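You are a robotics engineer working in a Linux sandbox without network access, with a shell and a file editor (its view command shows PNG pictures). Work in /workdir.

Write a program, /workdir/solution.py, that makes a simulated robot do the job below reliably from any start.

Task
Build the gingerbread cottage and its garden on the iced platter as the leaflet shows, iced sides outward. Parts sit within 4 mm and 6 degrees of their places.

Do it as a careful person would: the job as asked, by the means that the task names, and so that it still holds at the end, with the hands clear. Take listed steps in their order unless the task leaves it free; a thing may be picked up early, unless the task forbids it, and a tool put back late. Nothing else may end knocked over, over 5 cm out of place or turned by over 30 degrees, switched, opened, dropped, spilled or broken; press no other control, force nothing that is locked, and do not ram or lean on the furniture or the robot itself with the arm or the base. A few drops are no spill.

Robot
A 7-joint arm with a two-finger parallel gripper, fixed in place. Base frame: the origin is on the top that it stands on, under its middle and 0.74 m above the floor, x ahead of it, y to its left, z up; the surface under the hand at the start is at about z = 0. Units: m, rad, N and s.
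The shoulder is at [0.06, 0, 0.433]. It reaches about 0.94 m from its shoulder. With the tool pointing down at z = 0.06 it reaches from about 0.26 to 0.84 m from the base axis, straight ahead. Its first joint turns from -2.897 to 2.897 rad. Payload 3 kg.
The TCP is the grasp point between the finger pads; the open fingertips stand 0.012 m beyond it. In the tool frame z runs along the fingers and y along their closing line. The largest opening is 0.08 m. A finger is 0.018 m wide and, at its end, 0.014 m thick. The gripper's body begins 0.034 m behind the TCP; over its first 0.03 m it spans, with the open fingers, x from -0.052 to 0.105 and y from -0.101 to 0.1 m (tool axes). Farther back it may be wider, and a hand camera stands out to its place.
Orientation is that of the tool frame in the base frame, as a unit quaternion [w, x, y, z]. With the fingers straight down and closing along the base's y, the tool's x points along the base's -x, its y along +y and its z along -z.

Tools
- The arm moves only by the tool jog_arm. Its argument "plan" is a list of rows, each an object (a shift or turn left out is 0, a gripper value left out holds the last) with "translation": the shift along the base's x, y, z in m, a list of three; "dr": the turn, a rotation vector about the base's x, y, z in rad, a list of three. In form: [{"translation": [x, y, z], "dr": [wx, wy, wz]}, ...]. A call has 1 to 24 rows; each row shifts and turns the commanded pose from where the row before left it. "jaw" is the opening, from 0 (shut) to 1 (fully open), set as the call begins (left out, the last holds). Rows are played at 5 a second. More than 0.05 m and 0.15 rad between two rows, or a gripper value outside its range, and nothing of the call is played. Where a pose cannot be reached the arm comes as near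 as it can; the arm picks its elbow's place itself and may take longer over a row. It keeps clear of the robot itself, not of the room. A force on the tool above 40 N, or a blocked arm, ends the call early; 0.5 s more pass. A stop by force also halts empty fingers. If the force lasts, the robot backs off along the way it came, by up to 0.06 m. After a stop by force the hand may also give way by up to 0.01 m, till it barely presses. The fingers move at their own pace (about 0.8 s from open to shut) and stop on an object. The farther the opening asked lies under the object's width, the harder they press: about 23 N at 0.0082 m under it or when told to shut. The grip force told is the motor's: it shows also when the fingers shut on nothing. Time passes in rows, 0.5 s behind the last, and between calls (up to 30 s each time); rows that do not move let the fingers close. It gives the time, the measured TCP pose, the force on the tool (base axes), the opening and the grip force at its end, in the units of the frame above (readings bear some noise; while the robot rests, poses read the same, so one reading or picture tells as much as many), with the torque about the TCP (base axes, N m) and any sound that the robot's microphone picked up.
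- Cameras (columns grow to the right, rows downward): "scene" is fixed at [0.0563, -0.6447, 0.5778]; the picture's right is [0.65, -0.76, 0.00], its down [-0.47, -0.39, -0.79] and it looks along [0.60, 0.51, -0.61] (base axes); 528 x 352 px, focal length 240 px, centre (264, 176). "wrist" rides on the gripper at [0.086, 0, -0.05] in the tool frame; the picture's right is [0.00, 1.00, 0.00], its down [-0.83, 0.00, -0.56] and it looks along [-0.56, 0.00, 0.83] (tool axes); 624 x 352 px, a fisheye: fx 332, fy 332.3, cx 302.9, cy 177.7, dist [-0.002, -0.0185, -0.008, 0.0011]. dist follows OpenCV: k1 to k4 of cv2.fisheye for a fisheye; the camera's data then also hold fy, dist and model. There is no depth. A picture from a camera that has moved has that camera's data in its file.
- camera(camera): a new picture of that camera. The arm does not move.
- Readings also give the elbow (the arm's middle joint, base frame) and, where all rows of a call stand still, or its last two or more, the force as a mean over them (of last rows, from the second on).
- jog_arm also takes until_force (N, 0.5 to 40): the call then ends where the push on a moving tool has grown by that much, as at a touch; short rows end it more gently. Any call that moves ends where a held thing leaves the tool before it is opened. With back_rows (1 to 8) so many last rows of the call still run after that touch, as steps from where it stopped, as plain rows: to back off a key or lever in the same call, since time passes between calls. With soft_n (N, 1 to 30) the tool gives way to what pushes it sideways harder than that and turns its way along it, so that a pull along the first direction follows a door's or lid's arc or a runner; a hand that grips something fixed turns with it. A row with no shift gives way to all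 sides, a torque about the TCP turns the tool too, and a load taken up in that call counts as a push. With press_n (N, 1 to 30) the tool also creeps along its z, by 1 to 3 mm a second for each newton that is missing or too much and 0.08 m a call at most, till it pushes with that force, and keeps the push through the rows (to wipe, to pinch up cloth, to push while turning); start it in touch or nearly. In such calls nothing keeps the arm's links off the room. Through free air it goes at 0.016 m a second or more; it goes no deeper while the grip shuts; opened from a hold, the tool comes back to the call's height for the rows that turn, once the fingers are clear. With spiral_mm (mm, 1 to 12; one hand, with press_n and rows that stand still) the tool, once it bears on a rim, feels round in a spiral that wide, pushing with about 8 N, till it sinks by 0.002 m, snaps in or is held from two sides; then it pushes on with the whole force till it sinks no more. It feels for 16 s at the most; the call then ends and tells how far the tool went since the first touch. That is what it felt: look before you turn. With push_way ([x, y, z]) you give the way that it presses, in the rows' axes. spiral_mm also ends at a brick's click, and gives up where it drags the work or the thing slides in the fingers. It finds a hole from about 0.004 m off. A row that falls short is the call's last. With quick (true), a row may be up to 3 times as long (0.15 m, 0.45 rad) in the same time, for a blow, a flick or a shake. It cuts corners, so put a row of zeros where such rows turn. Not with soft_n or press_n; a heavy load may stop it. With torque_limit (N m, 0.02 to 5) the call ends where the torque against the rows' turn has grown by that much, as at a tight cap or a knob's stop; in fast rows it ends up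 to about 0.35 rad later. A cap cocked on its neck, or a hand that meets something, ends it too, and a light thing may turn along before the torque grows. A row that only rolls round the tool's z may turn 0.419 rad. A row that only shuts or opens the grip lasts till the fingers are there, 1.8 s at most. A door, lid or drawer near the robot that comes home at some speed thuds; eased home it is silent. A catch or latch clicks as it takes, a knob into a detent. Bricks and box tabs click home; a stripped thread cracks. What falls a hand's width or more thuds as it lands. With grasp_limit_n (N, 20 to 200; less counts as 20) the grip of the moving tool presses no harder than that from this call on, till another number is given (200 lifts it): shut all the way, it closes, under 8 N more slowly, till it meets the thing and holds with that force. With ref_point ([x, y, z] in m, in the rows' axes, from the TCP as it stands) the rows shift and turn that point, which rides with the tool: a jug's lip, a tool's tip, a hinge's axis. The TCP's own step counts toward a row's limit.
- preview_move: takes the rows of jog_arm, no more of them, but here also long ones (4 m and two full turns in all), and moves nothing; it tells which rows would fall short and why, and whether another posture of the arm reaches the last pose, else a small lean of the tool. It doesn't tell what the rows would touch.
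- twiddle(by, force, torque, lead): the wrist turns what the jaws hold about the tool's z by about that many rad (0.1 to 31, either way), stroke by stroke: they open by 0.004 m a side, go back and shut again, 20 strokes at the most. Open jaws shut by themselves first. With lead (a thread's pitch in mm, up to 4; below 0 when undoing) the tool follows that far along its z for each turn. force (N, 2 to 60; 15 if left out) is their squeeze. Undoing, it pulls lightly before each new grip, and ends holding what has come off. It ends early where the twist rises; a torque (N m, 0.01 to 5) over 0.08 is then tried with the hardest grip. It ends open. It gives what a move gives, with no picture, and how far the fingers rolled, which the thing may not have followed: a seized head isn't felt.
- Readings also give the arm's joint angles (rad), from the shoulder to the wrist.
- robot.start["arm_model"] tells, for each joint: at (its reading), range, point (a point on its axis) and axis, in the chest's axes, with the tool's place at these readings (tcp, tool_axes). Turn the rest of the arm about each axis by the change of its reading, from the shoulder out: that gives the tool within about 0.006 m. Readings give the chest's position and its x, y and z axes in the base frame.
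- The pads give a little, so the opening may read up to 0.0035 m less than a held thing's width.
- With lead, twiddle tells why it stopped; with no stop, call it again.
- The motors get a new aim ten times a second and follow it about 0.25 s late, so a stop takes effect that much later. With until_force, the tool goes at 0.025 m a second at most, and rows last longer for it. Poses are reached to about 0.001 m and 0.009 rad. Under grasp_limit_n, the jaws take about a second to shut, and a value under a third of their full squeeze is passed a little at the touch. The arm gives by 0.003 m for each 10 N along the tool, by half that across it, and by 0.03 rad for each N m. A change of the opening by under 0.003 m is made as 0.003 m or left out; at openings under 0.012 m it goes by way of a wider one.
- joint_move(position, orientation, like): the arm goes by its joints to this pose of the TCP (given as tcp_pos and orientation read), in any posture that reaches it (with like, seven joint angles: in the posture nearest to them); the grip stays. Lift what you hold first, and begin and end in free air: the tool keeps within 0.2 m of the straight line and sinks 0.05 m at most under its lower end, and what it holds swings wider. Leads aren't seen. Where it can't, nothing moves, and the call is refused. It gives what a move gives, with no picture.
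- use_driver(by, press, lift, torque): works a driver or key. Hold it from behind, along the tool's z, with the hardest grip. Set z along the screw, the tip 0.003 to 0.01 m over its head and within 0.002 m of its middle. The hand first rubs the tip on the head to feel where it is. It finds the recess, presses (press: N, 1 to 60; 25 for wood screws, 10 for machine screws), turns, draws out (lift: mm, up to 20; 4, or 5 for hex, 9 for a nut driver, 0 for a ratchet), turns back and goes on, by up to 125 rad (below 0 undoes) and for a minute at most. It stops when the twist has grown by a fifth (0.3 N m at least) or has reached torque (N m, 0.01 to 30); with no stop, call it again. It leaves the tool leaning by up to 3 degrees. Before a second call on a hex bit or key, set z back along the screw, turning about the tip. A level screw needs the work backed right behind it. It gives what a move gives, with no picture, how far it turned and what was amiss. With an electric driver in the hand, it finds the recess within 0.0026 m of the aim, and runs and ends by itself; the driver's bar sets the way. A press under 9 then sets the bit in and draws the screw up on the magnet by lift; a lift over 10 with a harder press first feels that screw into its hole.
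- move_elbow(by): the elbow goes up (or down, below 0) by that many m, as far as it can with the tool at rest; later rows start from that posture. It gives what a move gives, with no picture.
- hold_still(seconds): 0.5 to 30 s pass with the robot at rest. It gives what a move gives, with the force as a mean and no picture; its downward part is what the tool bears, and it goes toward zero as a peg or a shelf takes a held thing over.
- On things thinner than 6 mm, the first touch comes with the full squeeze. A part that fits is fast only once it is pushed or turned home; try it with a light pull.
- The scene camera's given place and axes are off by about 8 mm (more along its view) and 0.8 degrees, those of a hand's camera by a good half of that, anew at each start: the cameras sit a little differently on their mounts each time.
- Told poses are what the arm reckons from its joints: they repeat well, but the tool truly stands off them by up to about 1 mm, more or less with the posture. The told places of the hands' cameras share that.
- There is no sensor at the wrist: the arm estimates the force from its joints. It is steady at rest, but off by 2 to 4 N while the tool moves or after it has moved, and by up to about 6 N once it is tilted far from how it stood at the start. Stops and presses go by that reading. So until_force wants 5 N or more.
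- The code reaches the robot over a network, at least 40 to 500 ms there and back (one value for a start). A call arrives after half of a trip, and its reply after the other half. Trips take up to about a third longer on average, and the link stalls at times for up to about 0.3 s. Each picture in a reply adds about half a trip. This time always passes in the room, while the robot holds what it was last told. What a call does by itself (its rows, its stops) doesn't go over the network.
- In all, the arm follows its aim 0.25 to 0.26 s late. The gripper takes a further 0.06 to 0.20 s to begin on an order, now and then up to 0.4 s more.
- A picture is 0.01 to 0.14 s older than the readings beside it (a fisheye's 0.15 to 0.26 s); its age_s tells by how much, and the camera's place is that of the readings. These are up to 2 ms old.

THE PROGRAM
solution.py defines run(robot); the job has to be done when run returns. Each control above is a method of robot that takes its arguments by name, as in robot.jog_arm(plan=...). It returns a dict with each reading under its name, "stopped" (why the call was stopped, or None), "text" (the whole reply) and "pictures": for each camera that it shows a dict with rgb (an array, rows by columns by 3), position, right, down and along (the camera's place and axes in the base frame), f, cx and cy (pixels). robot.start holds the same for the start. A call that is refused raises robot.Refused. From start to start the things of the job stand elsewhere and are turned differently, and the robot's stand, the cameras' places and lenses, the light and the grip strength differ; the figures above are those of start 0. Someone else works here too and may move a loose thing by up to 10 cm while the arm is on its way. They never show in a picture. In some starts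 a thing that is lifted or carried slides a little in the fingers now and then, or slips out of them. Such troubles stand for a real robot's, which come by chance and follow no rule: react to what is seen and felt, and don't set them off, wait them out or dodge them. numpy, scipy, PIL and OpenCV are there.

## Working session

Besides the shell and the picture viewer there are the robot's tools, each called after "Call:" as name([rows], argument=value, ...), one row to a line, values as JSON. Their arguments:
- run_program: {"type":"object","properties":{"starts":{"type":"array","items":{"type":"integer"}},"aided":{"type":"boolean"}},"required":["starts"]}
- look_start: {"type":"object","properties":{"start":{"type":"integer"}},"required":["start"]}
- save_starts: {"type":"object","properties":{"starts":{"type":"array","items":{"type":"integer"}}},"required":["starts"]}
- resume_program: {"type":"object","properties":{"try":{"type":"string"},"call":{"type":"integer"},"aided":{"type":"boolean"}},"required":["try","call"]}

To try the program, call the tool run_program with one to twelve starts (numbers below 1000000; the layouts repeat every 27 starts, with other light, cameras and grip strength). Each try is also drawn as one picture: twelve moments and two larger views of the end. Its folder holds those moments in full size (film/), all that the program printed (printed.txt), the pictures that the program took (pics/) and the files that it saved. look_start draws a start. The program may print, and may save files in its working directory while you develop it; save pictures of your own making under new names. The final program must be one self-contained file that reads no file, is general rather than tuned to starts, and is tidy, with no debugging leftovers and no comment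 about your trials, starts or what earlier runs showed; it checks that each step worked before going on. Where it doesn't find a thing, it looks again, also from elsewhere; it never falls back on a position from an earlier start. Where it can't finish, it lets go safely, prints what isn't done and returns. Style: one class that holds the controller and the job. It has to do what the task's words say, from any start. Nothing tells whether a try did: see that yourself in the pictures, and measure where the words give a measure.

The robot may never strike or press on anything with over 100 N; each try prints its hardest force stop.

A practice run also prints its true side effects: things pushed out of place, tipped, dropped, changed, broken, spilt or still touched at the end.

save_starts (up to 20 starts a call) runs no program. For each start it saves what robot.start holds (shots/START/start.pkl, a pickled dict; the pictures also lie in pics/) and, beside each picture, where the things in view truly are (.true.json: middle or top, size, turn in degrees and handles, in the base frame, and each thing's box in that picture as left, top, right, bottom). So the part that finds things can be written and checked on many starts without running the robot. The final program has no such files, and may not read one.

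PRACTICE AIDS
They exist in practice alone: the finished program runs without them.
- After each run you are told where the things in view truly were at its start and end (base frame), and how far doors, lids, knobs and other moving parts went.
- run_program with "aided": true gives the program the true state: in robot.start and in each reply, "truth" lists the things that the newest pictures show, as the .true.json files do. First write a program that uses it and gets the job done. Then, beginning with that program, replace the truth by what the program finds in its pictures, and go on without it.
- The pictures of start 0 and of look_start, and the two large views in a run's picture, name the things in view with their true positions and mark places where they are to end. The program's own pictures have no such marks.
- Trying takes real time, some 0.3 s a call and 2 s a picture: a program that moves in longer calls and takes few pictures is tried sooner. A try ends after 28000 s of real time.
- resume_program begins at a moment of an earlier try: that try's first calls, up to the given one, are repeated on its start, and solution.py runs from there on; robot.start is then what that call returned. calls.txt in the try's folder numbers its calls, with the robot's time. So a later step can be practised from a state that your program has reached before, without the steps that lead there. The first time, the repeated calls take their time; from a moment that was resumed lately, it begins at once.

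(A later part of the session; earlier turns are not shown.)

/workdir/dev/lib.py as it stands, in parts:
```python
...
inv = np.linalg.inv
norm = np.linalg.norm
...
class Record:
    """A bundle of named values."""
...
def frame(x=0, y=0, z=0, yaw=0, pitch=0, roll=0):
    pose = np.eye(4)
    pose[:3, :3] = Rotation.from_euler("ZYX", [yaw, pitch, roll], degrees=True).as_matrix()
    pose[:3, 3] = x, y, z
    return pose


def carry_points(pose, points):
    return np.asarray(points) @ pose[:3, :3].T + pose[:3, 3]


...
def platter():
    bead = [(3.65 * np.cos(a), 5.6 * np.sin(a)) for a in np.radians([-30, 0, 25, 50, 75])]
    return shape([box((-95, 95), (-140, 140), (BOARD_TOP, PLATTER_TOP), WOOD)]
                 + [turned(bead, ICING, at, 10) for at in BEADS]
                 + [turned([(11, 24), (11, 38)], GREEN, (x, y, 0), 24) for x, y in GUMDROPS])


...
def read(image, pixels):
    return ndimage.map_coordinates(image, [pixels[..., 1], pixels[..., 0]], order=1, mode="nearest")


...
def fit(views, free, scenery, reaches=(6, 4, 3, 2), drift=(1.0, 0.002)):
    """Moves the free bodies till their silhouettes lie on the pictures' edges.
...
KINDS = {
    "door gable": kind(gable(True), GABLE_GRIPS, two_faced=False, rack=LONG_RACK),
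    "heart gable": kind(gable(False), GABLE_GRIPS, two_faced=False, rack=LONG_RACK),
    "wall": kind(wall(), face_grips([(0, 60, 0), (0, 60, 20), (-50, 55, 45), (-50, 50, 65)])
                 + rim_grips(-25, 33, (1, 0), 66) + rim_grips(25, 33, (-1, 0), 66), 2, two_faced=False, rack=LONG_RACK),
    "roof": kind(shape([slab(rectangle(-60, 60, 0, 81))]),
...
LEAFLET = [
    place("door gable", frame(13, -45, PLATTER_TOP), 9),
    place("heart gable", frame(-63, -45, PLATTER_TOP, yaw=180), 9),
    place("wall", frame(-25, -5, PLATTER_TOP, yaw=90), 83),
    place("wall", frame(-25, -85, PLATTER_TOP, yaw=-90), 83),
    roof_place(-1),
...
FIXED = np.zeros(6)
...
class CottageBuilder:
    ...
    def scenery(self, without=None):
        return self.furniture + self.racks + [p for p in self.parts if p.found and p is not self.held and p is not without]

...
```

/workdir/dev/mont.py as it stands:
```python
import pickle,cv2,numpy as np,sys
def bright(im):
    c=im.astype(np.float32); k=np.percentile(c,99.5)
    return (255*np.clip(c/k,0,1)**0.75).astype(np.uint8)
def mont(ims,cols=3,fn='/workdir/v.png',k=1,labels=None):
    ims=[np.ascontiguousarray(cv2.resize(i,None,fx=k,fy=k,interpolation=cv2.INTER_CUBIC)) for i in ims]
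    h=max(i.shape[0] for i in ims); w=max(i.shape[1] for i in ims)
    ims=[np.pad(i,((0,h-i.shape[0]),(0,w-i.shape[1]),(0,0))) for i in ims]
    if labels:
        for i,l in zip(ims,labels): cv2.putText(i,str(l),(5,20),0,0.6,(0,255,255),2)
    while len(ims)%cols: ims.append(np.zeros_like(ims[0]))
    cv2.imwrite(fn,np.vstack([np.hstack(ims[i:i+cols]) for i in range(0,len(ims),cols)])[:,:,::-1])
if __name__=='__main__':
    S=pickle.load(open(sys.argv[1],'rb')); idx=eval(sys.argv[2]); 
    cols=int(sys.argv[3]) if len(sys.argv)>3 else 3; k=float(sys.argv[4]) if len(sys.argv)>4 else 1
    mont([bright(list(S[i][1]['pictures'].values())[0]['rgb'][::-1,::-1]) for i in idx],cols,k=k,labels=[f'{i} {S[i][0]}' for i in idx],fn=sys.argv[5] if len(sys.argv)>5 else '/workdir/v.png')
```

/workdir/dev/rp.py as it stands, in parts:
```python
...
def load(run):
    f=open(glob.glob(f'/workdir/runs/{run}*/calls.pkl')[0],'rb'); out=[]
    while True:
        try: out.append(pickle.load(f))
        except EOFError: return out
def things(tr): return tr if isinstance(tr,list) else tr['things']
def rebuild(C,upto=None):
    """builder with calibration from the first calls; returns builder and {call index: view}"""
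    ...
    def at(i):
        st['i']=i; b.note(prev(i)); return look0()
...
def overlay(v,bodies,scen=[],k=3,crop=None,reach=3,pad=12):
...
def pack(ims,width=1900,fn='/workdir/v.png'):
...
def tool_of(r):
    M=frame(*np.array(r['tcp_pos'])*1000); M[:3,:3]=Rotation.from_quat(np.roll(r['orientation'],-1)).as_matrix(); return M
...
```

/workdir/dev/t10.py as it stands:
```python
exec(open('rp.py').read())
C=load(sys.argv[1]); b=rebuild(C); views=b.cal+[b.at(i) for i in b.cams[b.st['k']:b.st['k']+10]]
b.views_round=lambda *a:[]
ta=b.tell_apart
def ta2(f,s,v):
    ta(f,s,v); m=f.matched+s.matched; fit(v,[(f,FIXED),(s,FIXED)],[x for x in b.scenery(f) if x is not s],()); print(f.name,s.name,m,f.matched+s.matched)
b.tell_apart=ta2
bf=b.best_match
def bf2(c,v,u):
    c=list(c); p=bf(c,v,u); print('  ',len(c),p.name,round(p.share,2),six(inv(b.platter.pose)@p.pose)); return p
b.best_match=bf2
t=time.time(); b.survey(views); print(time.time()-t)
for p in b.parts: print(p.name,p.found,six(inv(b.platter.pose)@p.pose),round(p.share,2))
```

```bash
cd /workdir/dev; cat > slips.py <<'E'
exec(open('rp.py').read())
import os
for d in sorted(glob.glob('/workdir/runs/'+sys.argv[1]+'*')):
    run=os.path.basename(d); C=load(run+'/../'+run); out=[]; held=None; n=0; eA=[];eB=[]
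    for i,(nm,k,r) in enumerate(C):
        if isinstance(r,str) or 'tcp_pos' not in r or 'truth' not in r: continue
        T=tool_of(r); op=r['opening']*1000
        if k.get('jaw')==0 and op>3:
            c=[t for t in things(r['truth']) if 'platter' not in t['name'] and 'board' not in t['name']]
            t=min(c,key=lambda t:norm(np.array(t['centre'])*1000-carry_points(T,[0,0,20]))); held=t['name']; p0=carry_points(inv(T),np.array(t['centre'])*1000); n+=1; t0=r['t']; z0=T[2,3]; rep=False
        elif held and k.get('jaw'): held=None
        elif held:
            c=[t for t in things(r['truth']) if t['name']==held]
            if op<3 or 'left the tool' in (r['stopped'] or ''): out.append(f"DROP#{n} {held[-12:]} call{i} dt{r['t']-t0:.1f} rise{T[2,3]-z0:.0f}"); held=None; continue
            if c:
                p=min((carry_points(inv(T),np.array(t['centre'])*1000) for t in c),key=lambda p:norm(p-p0))
                if norm(p-p0)>3.2 and not rep: out.append(f"slide#{n} {held[-12:]} call{i} dt{r['t']-t0:.1f} {np.round(p-p0)}{'S' if r['stopped'] else ''}"); rep=True
    print(run,'grips',n,'F',max(c[2].get('gripper_force',0) for c in C if not isinstance(c[2],str)),out); del C
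E
python3 slips.py 01[123]
cd ../runs; sh_() { echo "== $1"; grep -v -e ' found' -e ' plan' -e recogn $1/log.txt | grep -v -e File -e '~~' | sed 's/STOP jog_arm stopped in/STOP/; s/: the force on the tool changed[^[]*/ /' | cut -c1-170 | sed 's/  */ /g; s/\[ /[/g' | sed -n "$2"; }; sh_ 013_start3 14,24p; sh_ 013_start5 14,28p; sh_ 013_start8 14,28p;  sh_ 013_start6 26,40p
```

```text
011_start0 grips 6 F 19.8 []
012_start1 grips 2 F 20.2 ['DROP#2  heart gable call150 dt6.8 rise33']
012_start2 grips 4 F 25.9 ['slide#4 erbread roof call237 dt45.2 [ 2.  2. -0.]']
012_start4 grips 15 F 21.9 ['slide#7  candy stick call294 dt13.4 [0. 1. 3.]']
013_start10 grips 2 F 21.5 []
013_start11 grips 20 F 34.0 []
013_start12 grips 3 F 21.7 ['slide#3 erbread wall call190 dt48.0 [-2.  0. -2.]']
013_start14 grips 27 F 32.0 ['slide#7 d door gable call273 dt3.2 [-11.  -9.  11.]', 'slide#9 d door gable call329 dt2.9 [ -9. -10.  10.]', 'slide#10 d door gable call352 dt3.1 [-10.  -9.  12.]', 'slide#11 d door gable call380 dt3.0 [-10.  -9.  11.]']
013_start22 grips 0 F 0.1 []
013_start23 grips 0 F 0.2 []
013_start3 grips 13 F 28.5 ['slide#11 d door gable call384 dt2.2 [-9. -8. 10.]', 'slide#12 d door gable call412 dt2.2 [-8. -8.  9.]']
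013_start5 grips 12 F 23.6 ['slide#10 erbread roof call366 dt4.5 [-1. -3.  0.]', 'slide#11 erbread roof call392 dt4.5 [-2. -3.  0.]', 'slide#12 erbread roof call423 dt11.2 [ 1.  3. -1.]']
013_start6 grips 9 F 20.7 []
013_start7 grips 14 F 30.2 ['slide#3 erbread wall call148 dt1.9 [-1.  0. 16.]', 'DROP#3 erbread wall call149 dt3.6 rise18', 'slide#8 d door gable call329 dt1.5 [-6. -8.  7.]', 'slide#9 d door gable call354 dt1.4 [-8. -6.  8.]', 'slide#10 d door gable call382 dt1.9 [-8. -8.  9.]', 'slide#11 d door gable call409 dt1.7 [-8. -8. 10.]', 'slide#12 d door gable call437 dt1.5 [-8. -6.  8.]', 'slide#13 d door gable call465 dt1.4 [-7. -7.  8.]', 'slide#14 d door gable call493 dt1.5 [-7. -7.  8.]']
013_start8 grips 7 F 30.7 []
013_start9 grips 2 F 20.8 []
== 013_start3
[197 368] meas roof [80. -285.4 11.4 0.1 -0. -0.1] d [0.1 -0.7 -0.6 0.1 -0. -0.1] 228 0.97 arm [0.5 0. -0.1] true [80. -285. 53.] y90.0 t0
[216 404] release [-24.1 -106.2 86.6 -35.2 -35.1 -85. ] [-1.6, -2.2, 1.2] arm [0.4 -0.5 0.3] 41 true [-25. -77. 115.] y0.0 t45
[224 415] meas roof [-24.9 -106.3 85.5 -35.1 -35. -85.1] d [-0.7 -0.8 -0.9 -0. 0.1 -0. ] 161 0.78 arm [0. -0.5 -0. ] true [-25. -77. 115.] y0.0 t45
[233 430] meas roof [159.4 -285.6 11. 0. -0.2 -0. ] d [-0.3 -1.1 -1. 0. -0.2 -0. ] 120 0.92 arm [0.1 0. 0. ] true [160. -285. 53.] y90.0 t0
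[252 463] release [-24.8 16. 86.9 35.1 -35.1 84.8] [-2.1, -2.4, 1.9] arm [-0.4 0.3 0.3] 82 true [-25. -14. 116.] y-180.0 t45
[258 472] meas roof [-25.5 10.6 83.3 32.8 -33. 86.1] d [-6.3 0.7 1.3 0.1 2.9 0.6] 84 0.57 arm [-0.5 -0.2 0.6] true [-25. -13. 115.] y-180.0 t45
[262 477] meas roof [-25.4 10.5 81.4 31.5 -31.6 86.5] d [-1.4 -0.1 -1.4 0.1 1.8 0.1] 84 0.63 arm [-0.2 0. 0.3] true [-25. -13. 115.] y-180.0 t45
[280 504] release [-24.2 15.5 86.7 35.2 -35.1 84.9] [-2.0, -2.3, 1.1] arm [-0.1 1.2 -0.5] 73 true [-24. -16. 117.] y-180.0 t45
[286 513] meas roof [-24.9 10.2 83.7 33.2 -33. 86. ] d [-5.9 0.7 1.6 0.2 2.7 0.4] 94 0.64 arm [-0.4 0.3 0.4] true [-24. -14. 115.] y180.0 t45
[290 518] meas roof [-24.9 10.4 81.5 31.8 -31.6 86.3] d [-1.3 -0.1 -1.7 -0. 1.8 -0. ] 110 0.71 arm [0.1 0.1 0.1] true [-24. -14. 115.] y180.0 t45
[308 545] release [-25.1 15. 87.4 35.1 -34.9 84.8] [-1.2, -3.7, 0.3] arm [-0.4 1.2 -0. ] 66 true [-24. -16. 117.] y180.0 t45
== 013_start5
[208 336] meas roof [78.1 -286. 10.9 0.2 -0. -0.1] d [-0.3 -1. -1.1 0.2 -0. -0.2] 214 0.91 arm [0.6 0.2 -0.1] true [79. -286. 53.] y45.0 t0
[229 370] release [-25.2 -105.3 87.5 -35.2 -35.3 -85. ] [3.3, -1.6, 5.6] arm [0.4 -1.4 0.3] 47 true [-25. -75. 117.] y-45.0 t45
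[237 381] meas roof [-25.6 -106. 85.9 -35.3 -34.8 -84.6] d [-0.6 -0.4 -1.6 -0.2 0.2 0.5] 163 0.76 arm [0.7 -1.6 1.5] true [-25. -77. 115.] y-45.0 t45
[243 392] meas roof [157.5 -285. 10.2 0.3 -0.3 -0.3] d [-1.2 -0.7 -1.8 0.3 -0.3 -0.3] 142 0.89 arm [0.5 0.1 0.1] true [158. -286. 53.] y45.0 t0
[262 420] release [-25.3 15.8 87.5 35.5 -35.1 84.8] [0.6, 0.0, 4.0] arm [-0.2 0.2 0.9] 92 true [-25. -15. 117.] y135.0 t45
[268 428] meas roof [-25.3 10.3 84.3 33.5 -33.4 86.3] d [-6.2 0. 1.7 0.2 2.5 0.9] 85 0.56 arm [-0.8 0. 0.1] true [-24. -12. 115.] y135.0 t45
[272 432] meas roof [-25.5 10.9 82.6 32.5 -32.2 86.8] d [-0.7 0.1 -1.7 0.2 1.4 0.1] 94 0.58 arm [0.1 0.1 -0. ] true [-24. -12. 115.] y135.0 t45
[290 454] release [-25. 15.8 87.4 35.1 -35.3 85.1] [0.2, -0.7, 1.5] arm [-0.1 0.8 0.8] 108 true [-24. -13. 115.] y135.0 t45
[296 462] meas roof [-24.9 10.9 83.3 32.9 -33. 86.1] d [-6.4 -0.1 0.5 0.2 2.9 0.3] 92 0.59 arm [-0.3 0.3 0. ] true [-24. -13. 115.] y135.0 t45
[300 466] meas roof [-24.5 11.9 83.2 32.7 -33.4 85.7] d [0.7 -0.4 -0.7 -0.5 -0.1 -0.2] 107 0.65 arm [0.2 0.1 -0. ] true [-24. -13. 115.] y135.0 t45
[318 489] release [-25.3 16.3 86.9 35.3 -35.4 84.7] [1.0, -0.2, 4.6] arm [0.9 0.7 0.8] 64 true [-24. -14. 116.] y135.0 t45
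[324 496] meas roof [-26.1 12.1 83.5 33.6 -33.2 86.2] d [-5.3 0.8 0.6 0.6 2.6 0.7] 90 0.6 arm [-0.4 0.5 0.1] true [-25. -13. 115.] y135.0 t45
[328 501] meas roof [-26.3 11.1 82.8 33. -32.4 86.8] d [-1.3 0.3 0.2 0.3 0.9 0.3] 88 0.56 arm [0.4 0.2 -0. ] true [-25. -13. 115.] y135.0 t45
[346 524] release [-24.5 15.4 87.5 35.3 -35. 85. ] [-1.1, -2.1, 4.6] arm [0.4 0.4 1.1] 68 true [-24. -14. 116.] y134.0 t45
[352 531] meas roof [-24.5 11.2 83.8 33.2 -33.3 86. ] d [-5.6 -0. 0.3 -0.1 2.5 0.5] 98 0.62 arm [0.1 0.3 -0.4] true [-24. -13. 115.] y135.0 t45
== 013_start8
[207 355] meas roof [81.2 -284.8 10.9 0. 0.3 -0.2] d [0.2 -0.2 -1.1 0. 0.3 -0.3] 219 0.96 arm [0.4 -0.2 -0.1] true [81. -285. 53.] y90.0 t0
[226 388] release [-25.3 -105.3 86.6 -35. -35.1 -84.8] [-1.0, -1.1, 1.1] arm [-0.2 -0.6 -1. ] 30 true [-26. -75. 117.] y0.0 t45
[234 398] meas roof [-25.9 -105.4 85.8 -35.3 -35.6 -84.2] d [-0.5 -0.5 -0.6 0.3 -0.5 0.4] 143 0.69 arm [-0.6 0. -1.1] true [-26. -77. 115.] y1.0 t45
[243 415] meas roof [161.2 -283.3 10.1 0.3 0.3 -0.1] d [0.5 1.5 -1.9 0.3 0.3 0.2] 114 0.76 arm [0.3 0.3 0. ] true [161. -285. 53.] y90.0 t0
[261 444] release [-25.4 16.2 88.1 35.5 -34.9 84.7] [0.9, 2.0, -0.9] arm [-1.4 0. -0.2] 110 true [-23. -14. 118.] y180.0 t45
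[267 452] meas roof [-23.4 9.8 89.1 36.6 -36.2 86. ] d [-3.8 -2. 5.3 0.5 -1.4 1.5] 74 0.51 arm [-0.6 0. 0. ] true [-23. -13. 115.] y-179.0 t45
[271 457] meas roof [-22.8 12.9 88.8 36.2 -37. 84.5] d [1.9 -0.6 -2.5 -1.3 -0.4 -1. ] 77 0.54 arm [-0.5 -0.9 0.1] true [-23. -13. 115.] y-179.0 t45
[288 480] STOP row 8 [1.4, 2.3, 0.8] []
[310 507] Traceback (most recent call last):
 try: b.build()
 self.do_step(target)
 raise SystemExit("jam")
SystemExit: jam

[310 507] end 724
== 013_start6
[338 554] STOP row 7 [0.6, 1.9, 1.8] []
[345 561] STOP row 6 [0.3, 1.3, 2.0] []
[352 569] release [-40. 98.7 24.4 -0. 0.1 -0.2] [0.9, 1.6, 1.8] arm [-0.1 -0.7 -0.3] 373 true [-40. 99. 70.] y45.0 t1
[358 576] meas forked tree [-39.9 99.5 23.5 -0.3 0.1 -0.3] d [0.1 0.8 -0.9 -0.3 -0. -0.2] 138 0.47 arm [-0. -0.4 -0. ] true [-40. 99. 68.] y45.0 t0
[367 589] meas arched tree [-84.7 314. 10.9 -0.5 -0.7 0.4] d [0.9 -1.5 -1.1 -0.5 -0.7 -0.7] 118 0.55 arm [0.7 -0.7 0.3] true [-87. 314. 56.] y45.0 t0
[387 627] release [-40.7 99.7 23.7 -0.1 0.1 89.8] [2.2, 0.9, 1.4] arm [0.2 -0. 0.8] 203 true [-41. 100. 68.] y135.0 t1
[393 634] meas arched tree [-40.6 101.1 23.6 0.5 -0.3 90. ] d [1.4 -0.1 -0.1 0.1 -0.7 0.3] 101 0.6 arm [0.3 -0.3 0.3] true [-41. 100. 68.] y135.0 t0
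[399 645] meas fence [170.4 -296.6 12. 0. -0. -179.7] d [0. 0. 0. 0. 0. -0.] 10 0.05 arm [0. 0.1 -0. ] true [159. 210. 31.] y45.0 t0
[436 702] NOPLAN fence
[436 702] NOPLAN fence
[436 702] NOPLAN fence
[436 702] NOPLAN fence
[436 702] NOPLAN fence
[436 702] NOPLAN fence
[436 702] NOPLAN fence
```

```bash
cd /workdir/dev; cat >> rp.py <<'E'
RACK=[('door gable',-5,-285),('heart gable',-85,-285),('wall',0,250),('wall',80,250),('roof',80,-285),('roof',160,-285),('candy stick',165,0),('forked tree',-85,210),('arched tree',-85,315),('fence',160,210),('fence',160,315),('yellow lollipop',0,360),('pink lollipop',80,360)]
def nominal(b,n):
    W=b.platter.pose
    b.parts=[Record(name=m,shape=KINDS[m].shape,pose=W@frame(x,y,21 if 'stick' in m else 12),found=True,place=None) for m,x,y in RACK]
    b.racks=[Record(shape=KINDS[p.name].rack,pose=p.pose.copy(),name=p.name) for p in b.parts if KINDS[p.name].rack]
    for p,tg in zip(b.parts[:n],LEAFLET): p.pose=W@tg.pose; p.place=tg
E
cat > t12.py <<'E'
exec(open('rp.py').read())
C=load('013_start3'); b=rebuild(C); nominal(b,6); p=b.parts[5]
vs=[b.at(i) for i in b.cams if 252<i<259]
fit(vs,[(q,FIXED) for q in [b.platter]+b.parts[:5]],b.furniture[1:]+[p])
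pack([overlay(v,[p],b.scenery(p),k=3,reach=8,pad=25) for v in vs])
E
python3 t12.py
```

```text
(no output)
```

View /workdir/v.png

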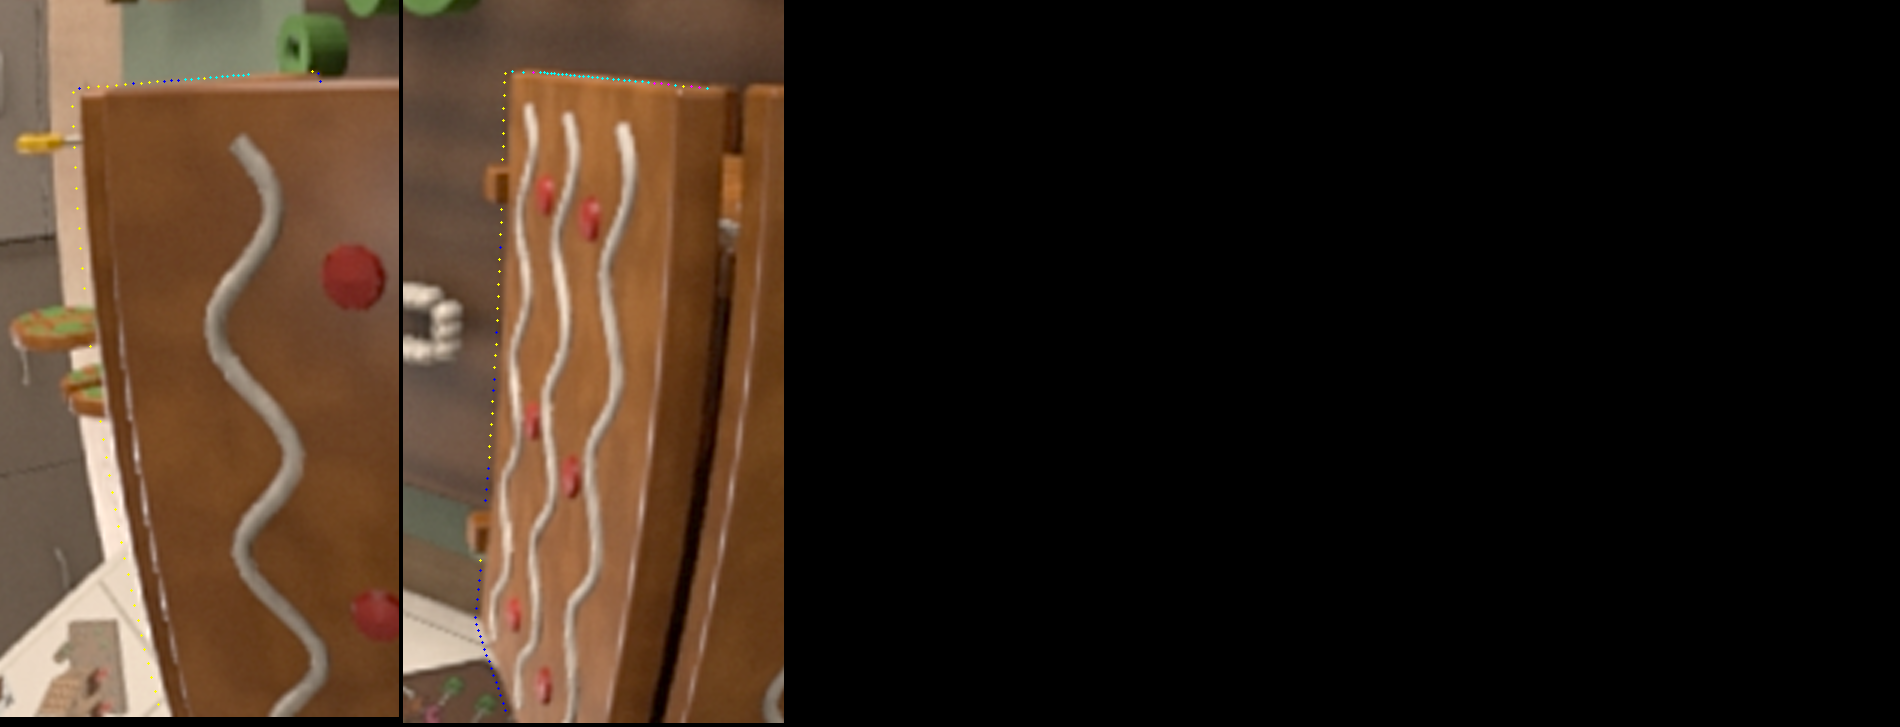

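```bash
cd /workdir/runs; for r in 013_start11 013_start14; do echo $r; grep -A2 -e 'meas .*lollipop' $r/log.txt | grep -e release -e 'meas.*lolli' | awk '/release/{print; getline; print}' | sed 's/ d \[[^]]*\]//; s/arm \[[^]]*\]//; s/lollipop//; s/  */ /g; s/\[ /[/g' | cut -c1-120; done; cd ../dev; timeout 900 python3 t10.py 013_start23 2>&1 | tail -22 | cut -c1-100
```

```text
013_start11
[498 806] release [59.7 75.6 24.1 0.1 0.1 -0.1] [0.2, -0.2, 0.3] 252 true [59. 74. 58.] y90.0 t1
[504 813] meas yellow [59.3 75.3 23.7 -0.2 -0.4 0.1] 100 0.81 true [59. 74. 58.] y90.0 t1
[532 856] release [40.3 118.2 24.5 -0. 0.1 0.1] [0.5, 0.2, 1.4] 164 true [40. 118. 59.] y90.0 t0
[538 864] meas pink [39.2 118.2 22.9 7.7 3.6 0.5] 52 0.46 true [42. 113. 58.] y91.0 t10
[561 898] release [39.7 117.3 23.8 0.1 0.1 -0.1] [-0.6, 0.8, 0.7] 164 true [40. 117. 58.] y90.0 t0
[567 906] meas pink [39.7 117.3 23.8 0.1 0.1 -0.1] 22 0.19 true [47. 115. 57.] y89.0 t15
[610 973] release [40.5 117.5 24.3 -0.1 0. -0.1] [-0.7, 1.5, 1.6] 166 true [40. 117. 58.] y90.0 t1
[616 981] meas pink [40.8 118.8 24.3 -6.9 1.9 -1.6] 58 0.49 true [43. 121. 58.] y89.0 t10
[637 1010] release [40.2 118. 23.2 -0.3 -0.4 -0.1] [0.2, 1.4, 0.4] 170 true [40. 117. 58.] y90.0 t1
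[643 1018] meas pink [40.2 118. 23.2 -0.3 -0.4 -0.1] 9 0.08 true [48. 119. 57.] y92.0 t18
[764 1219] release [39.5 119.3 24.3 0.1 0.2 -0.1] [0.6, 2.7, 1.5] 178 true [39. 118. 61.] y90.0 t3
[770 1226] meas pink [40.2 118.3 24.2 -8.3 -1.5 1.1] 60 0.51 true [39. 122. 58.] y90.0 t11
013_start14
[577 1175] release [60.1 74.8 23.8 -0. -0.1 0. ] [-0.2, 2.3, 2.9] 264 true [60. 75. 58.] y90.0 t0
[583 1185] meas yellow [60.1 75.3 23.4 -6.9 2.5 -1.9] 71 0.61 true [61. 80. 58.] y90.0 t10
[604 1225] release [59.8 75.2 24.2 -0.1 0.2 -0. ] [-0.9, 2.3, 1.8] 255 true [60. 76. 59.] y90.0 t0
[610 1235] meas yellow [60.2 74.3 24.5 5.8 -5.5 1.7] 77 0.62 true [57. 72. 58.] y90.0 t10
[631 1275] release [60.2 74.6 24.6 0.2 0. 0.2] [0.5, 1.6, 2.2] 262 true [60. 75. 58.] y90.0 t0
[637 1285] meas yellow [59.3 75.3 23.6 -0.3 1.2 -3.6] 68 0.56 true [60. 76. 58.] y90.0 t0
[664 1342] release [39.9 118.3 23.6 -0.3 0.7 -179.9] [0.8, 2.1, 1.4] 219 true [40. 118. 59.] y-90.0 t2
[670 1352] meas pink [40.1 118.3 24. 0.5 13.9 -178.5] 97 0.76 true [40. 114. 58.] y-91.0 t11
[692 1398] release [40.1 117.7 24.5 0.2 0. -0.1] [-0.2, 3.7, 3.9] 188 true [40. 117. 60.] y90.0 t3
[698 1409] meas pink [40.2 117.7 24.1 7.7 -1.3 3.5] 55 0.46 true [40. 114. 58.] y90.0 t11
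[721 1455] release [40.5 118. 23.7 -0.1 0.2 -0.2] [-0.4, 1.9, 2.3] 162 true [41. 119. 58.] y90.0 t1
[727 1465] meas pink [40.4 116.8 24.8 6.3 -0.3 3.8] 86 0.68 true [41. 114. 58.] y90.0 t11
[748 1505] release [40.4 117.3 24.2 0. 0. 0.2] [0.1, 3.8, 3.2] 168 true [41. 118. 58.] y90.0 t2
[754 1515] meas pink [40.3 116.5 24.2 6.1 -0.1 4.5] 70 0.56 true [41. 114. 58.] y90.0 t11
[775 1554] release [40.4 117.5 24.7 -0. 0.2 -0.3] [-2.1, 1.2, 4.7] 171 true [40. 118. 58.] y90.0 t3
[781 1564] meas pink [40.8 116. 24.7 5. 0.2 3.5] 72 0.58 true [41. 114. 58.] y88.0 t11
[802 1604] release [39.9 117.9 24.1 0.1 -0. -0.1] [-0.8, 3.1, 1.3] 169 true [40. 119. 58.] y90.0 t0
[808 1614] meas pink [41.6 117.5 25.5 6.1 0.3 4.9] 72 0.57 true [42. 114. 58.] y89.0 t10
[829 1654] release [40.5 118. 23.8 -0.1 -0.2 -0.1] [-0.5, -0.6, 1.4] 175 true [40. 120. 58.] y90.0 t1
[835 1663] meas pink [40.7 116.3 24.6 4.6 2. 6. ] 66 0.53 true [42. 114. 58.] y90.0 t10
[863 1713] release [39.6 117.5 24.9 -0. -0.1 0.2] [1.7, 1.3, 1.4] 168 true [39. 118. 59.] y90.0 t2
[869 1723] meas pink [38.6 117.5 25.3 5.6 -1.1 -4.1] 61 0.49 true [38. 114. 58.] y90.0 t11
   6 fence 0.31 [ -1.3 193.1  47.6 -90.1  -2.7   6.2]
   6 wall 0.42 [ -2.5 259.1  20.3  90.    0.6   0. ]
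   2 fence 0.27 [ -6.5 278.   12.    0.   -0.   -8.9]
   2 fence 0.27 [ -6.5 278.   12.    0.   -0.   -8.9]
   2 fence 0.28 [  1.7 278.4  12.    0.   -0.    8.8]
   2 fence 0.28 [  1.6 278.4  12.    0.   -0.    8.8]
   6 fence 0.26 [  -0.7  309.5   46.1   -4.6  123.7 -115.2]
   6 fence 0.27 [   1.8  303.8   46.4    6.5  110.7 -130.7]
54.3931667804718
door gable True [  -2.6 -284.8   12.     0.    -0.    -0. ] 0.42
heart gable True [ -83.  -284.5   12.     0.    -0.     0.5] 0.42
wall True [ -2.5 259.1  20.3  90.    0.6   0. ] 0.42
wall True [ 78.1 250.   12.   -0.   -0.   -0. ] 0.56
roof True [ 161.5 -285.8   12.     0.    -0.    -0.5] 0.53
roof True [  82.  -284.7   12.     0.    -0.     0.3] 0.59
candy stick True [ 164.9   -1.3   23.4   -0.    -0.  -178.2] 0.41
forked tree True [ -85.6  210.8   12.     0.     0.  -178.4] 0.31
arched tree True [ -86.6  315.2   12.     0.     0.  -179.6] 0.28
fence False [   1.8  303.8   46.4    6.5  110.7 -130.7] 0.27
fence False [  -0.7  309.5   46.1   -4.6  123.7 -115.2] 0.26
yellow lollipop True [ -2.1 360.4  12.    0.   -0.    2.3] 0.69
pink lollipop True [ 78.  360.5  12.   -0.   -0.    2.4] 0.58
```

```bash
cd /workdir; ls; ls src dev runs | head -100; wc -l src/*.py; cat src/mk.sh
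```

```text
dev
m_scene.png
m_wrist.png
pics
runs
shots
solution.py
src
start0
tab.py
tab2.py
v.png
v2.png
dev:
ba0.py
ba1.py
ba2.py
ba3.py
base.py
cal4.pkl
cal4b.pkl
cam.py
col.py
col2.py
data.py
e1.py
e2.py
e3.py
e4.py
edge.py
jm.py
kin.py
lg.py
lib.py
mont.py
reach.py
rect.py
rp.py
slips.py
t1.py
t10.py
t11.py
t12.py
t2.py
t3.py
t4.py
t5.py
t6.py
t7.py
t8.py
t9.py
z1.py

runs:
002_start1
004_start0
005_start4
006_start0
007_start1
007_start2
007_start4
007_start9
008_start2
009_start2
010_start1
010_start10
010_start22
010_start3
010_start5
010_start9
011_start0
012_start1
012_start2
012_start4
013_start10
013_start11
013_start12
013_start14
013_start22
013_start23
013_start3
013_start5
013_start6
013_start7
013_start8
013_start9
014_start9

src:
a_head.py
b_cam.py
c_kit.py
c_search.py
d_class.py
e_dev.py
e_run.py
mk.sh
x1.py
  221 src/a_head.py
  177 src/b_cam.py
   90 src/c_kit.py
  143 src/c_search.py
  513 src/d_class.py
   57 src/e_dev.py
    4 src/e_run.py
   21 src/x1.py
 1226 total
cd /workdir/src; cat a_head.py b_cam.py c_kit.py c_search.py d_class.py > ../dev/lib.py; cat ../dev/lib.py ${1:-e_dev.py} $2 > ../solution.py; python3 -c "import ast;ast.parse(open('/workdir/solution.py').read())"
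```

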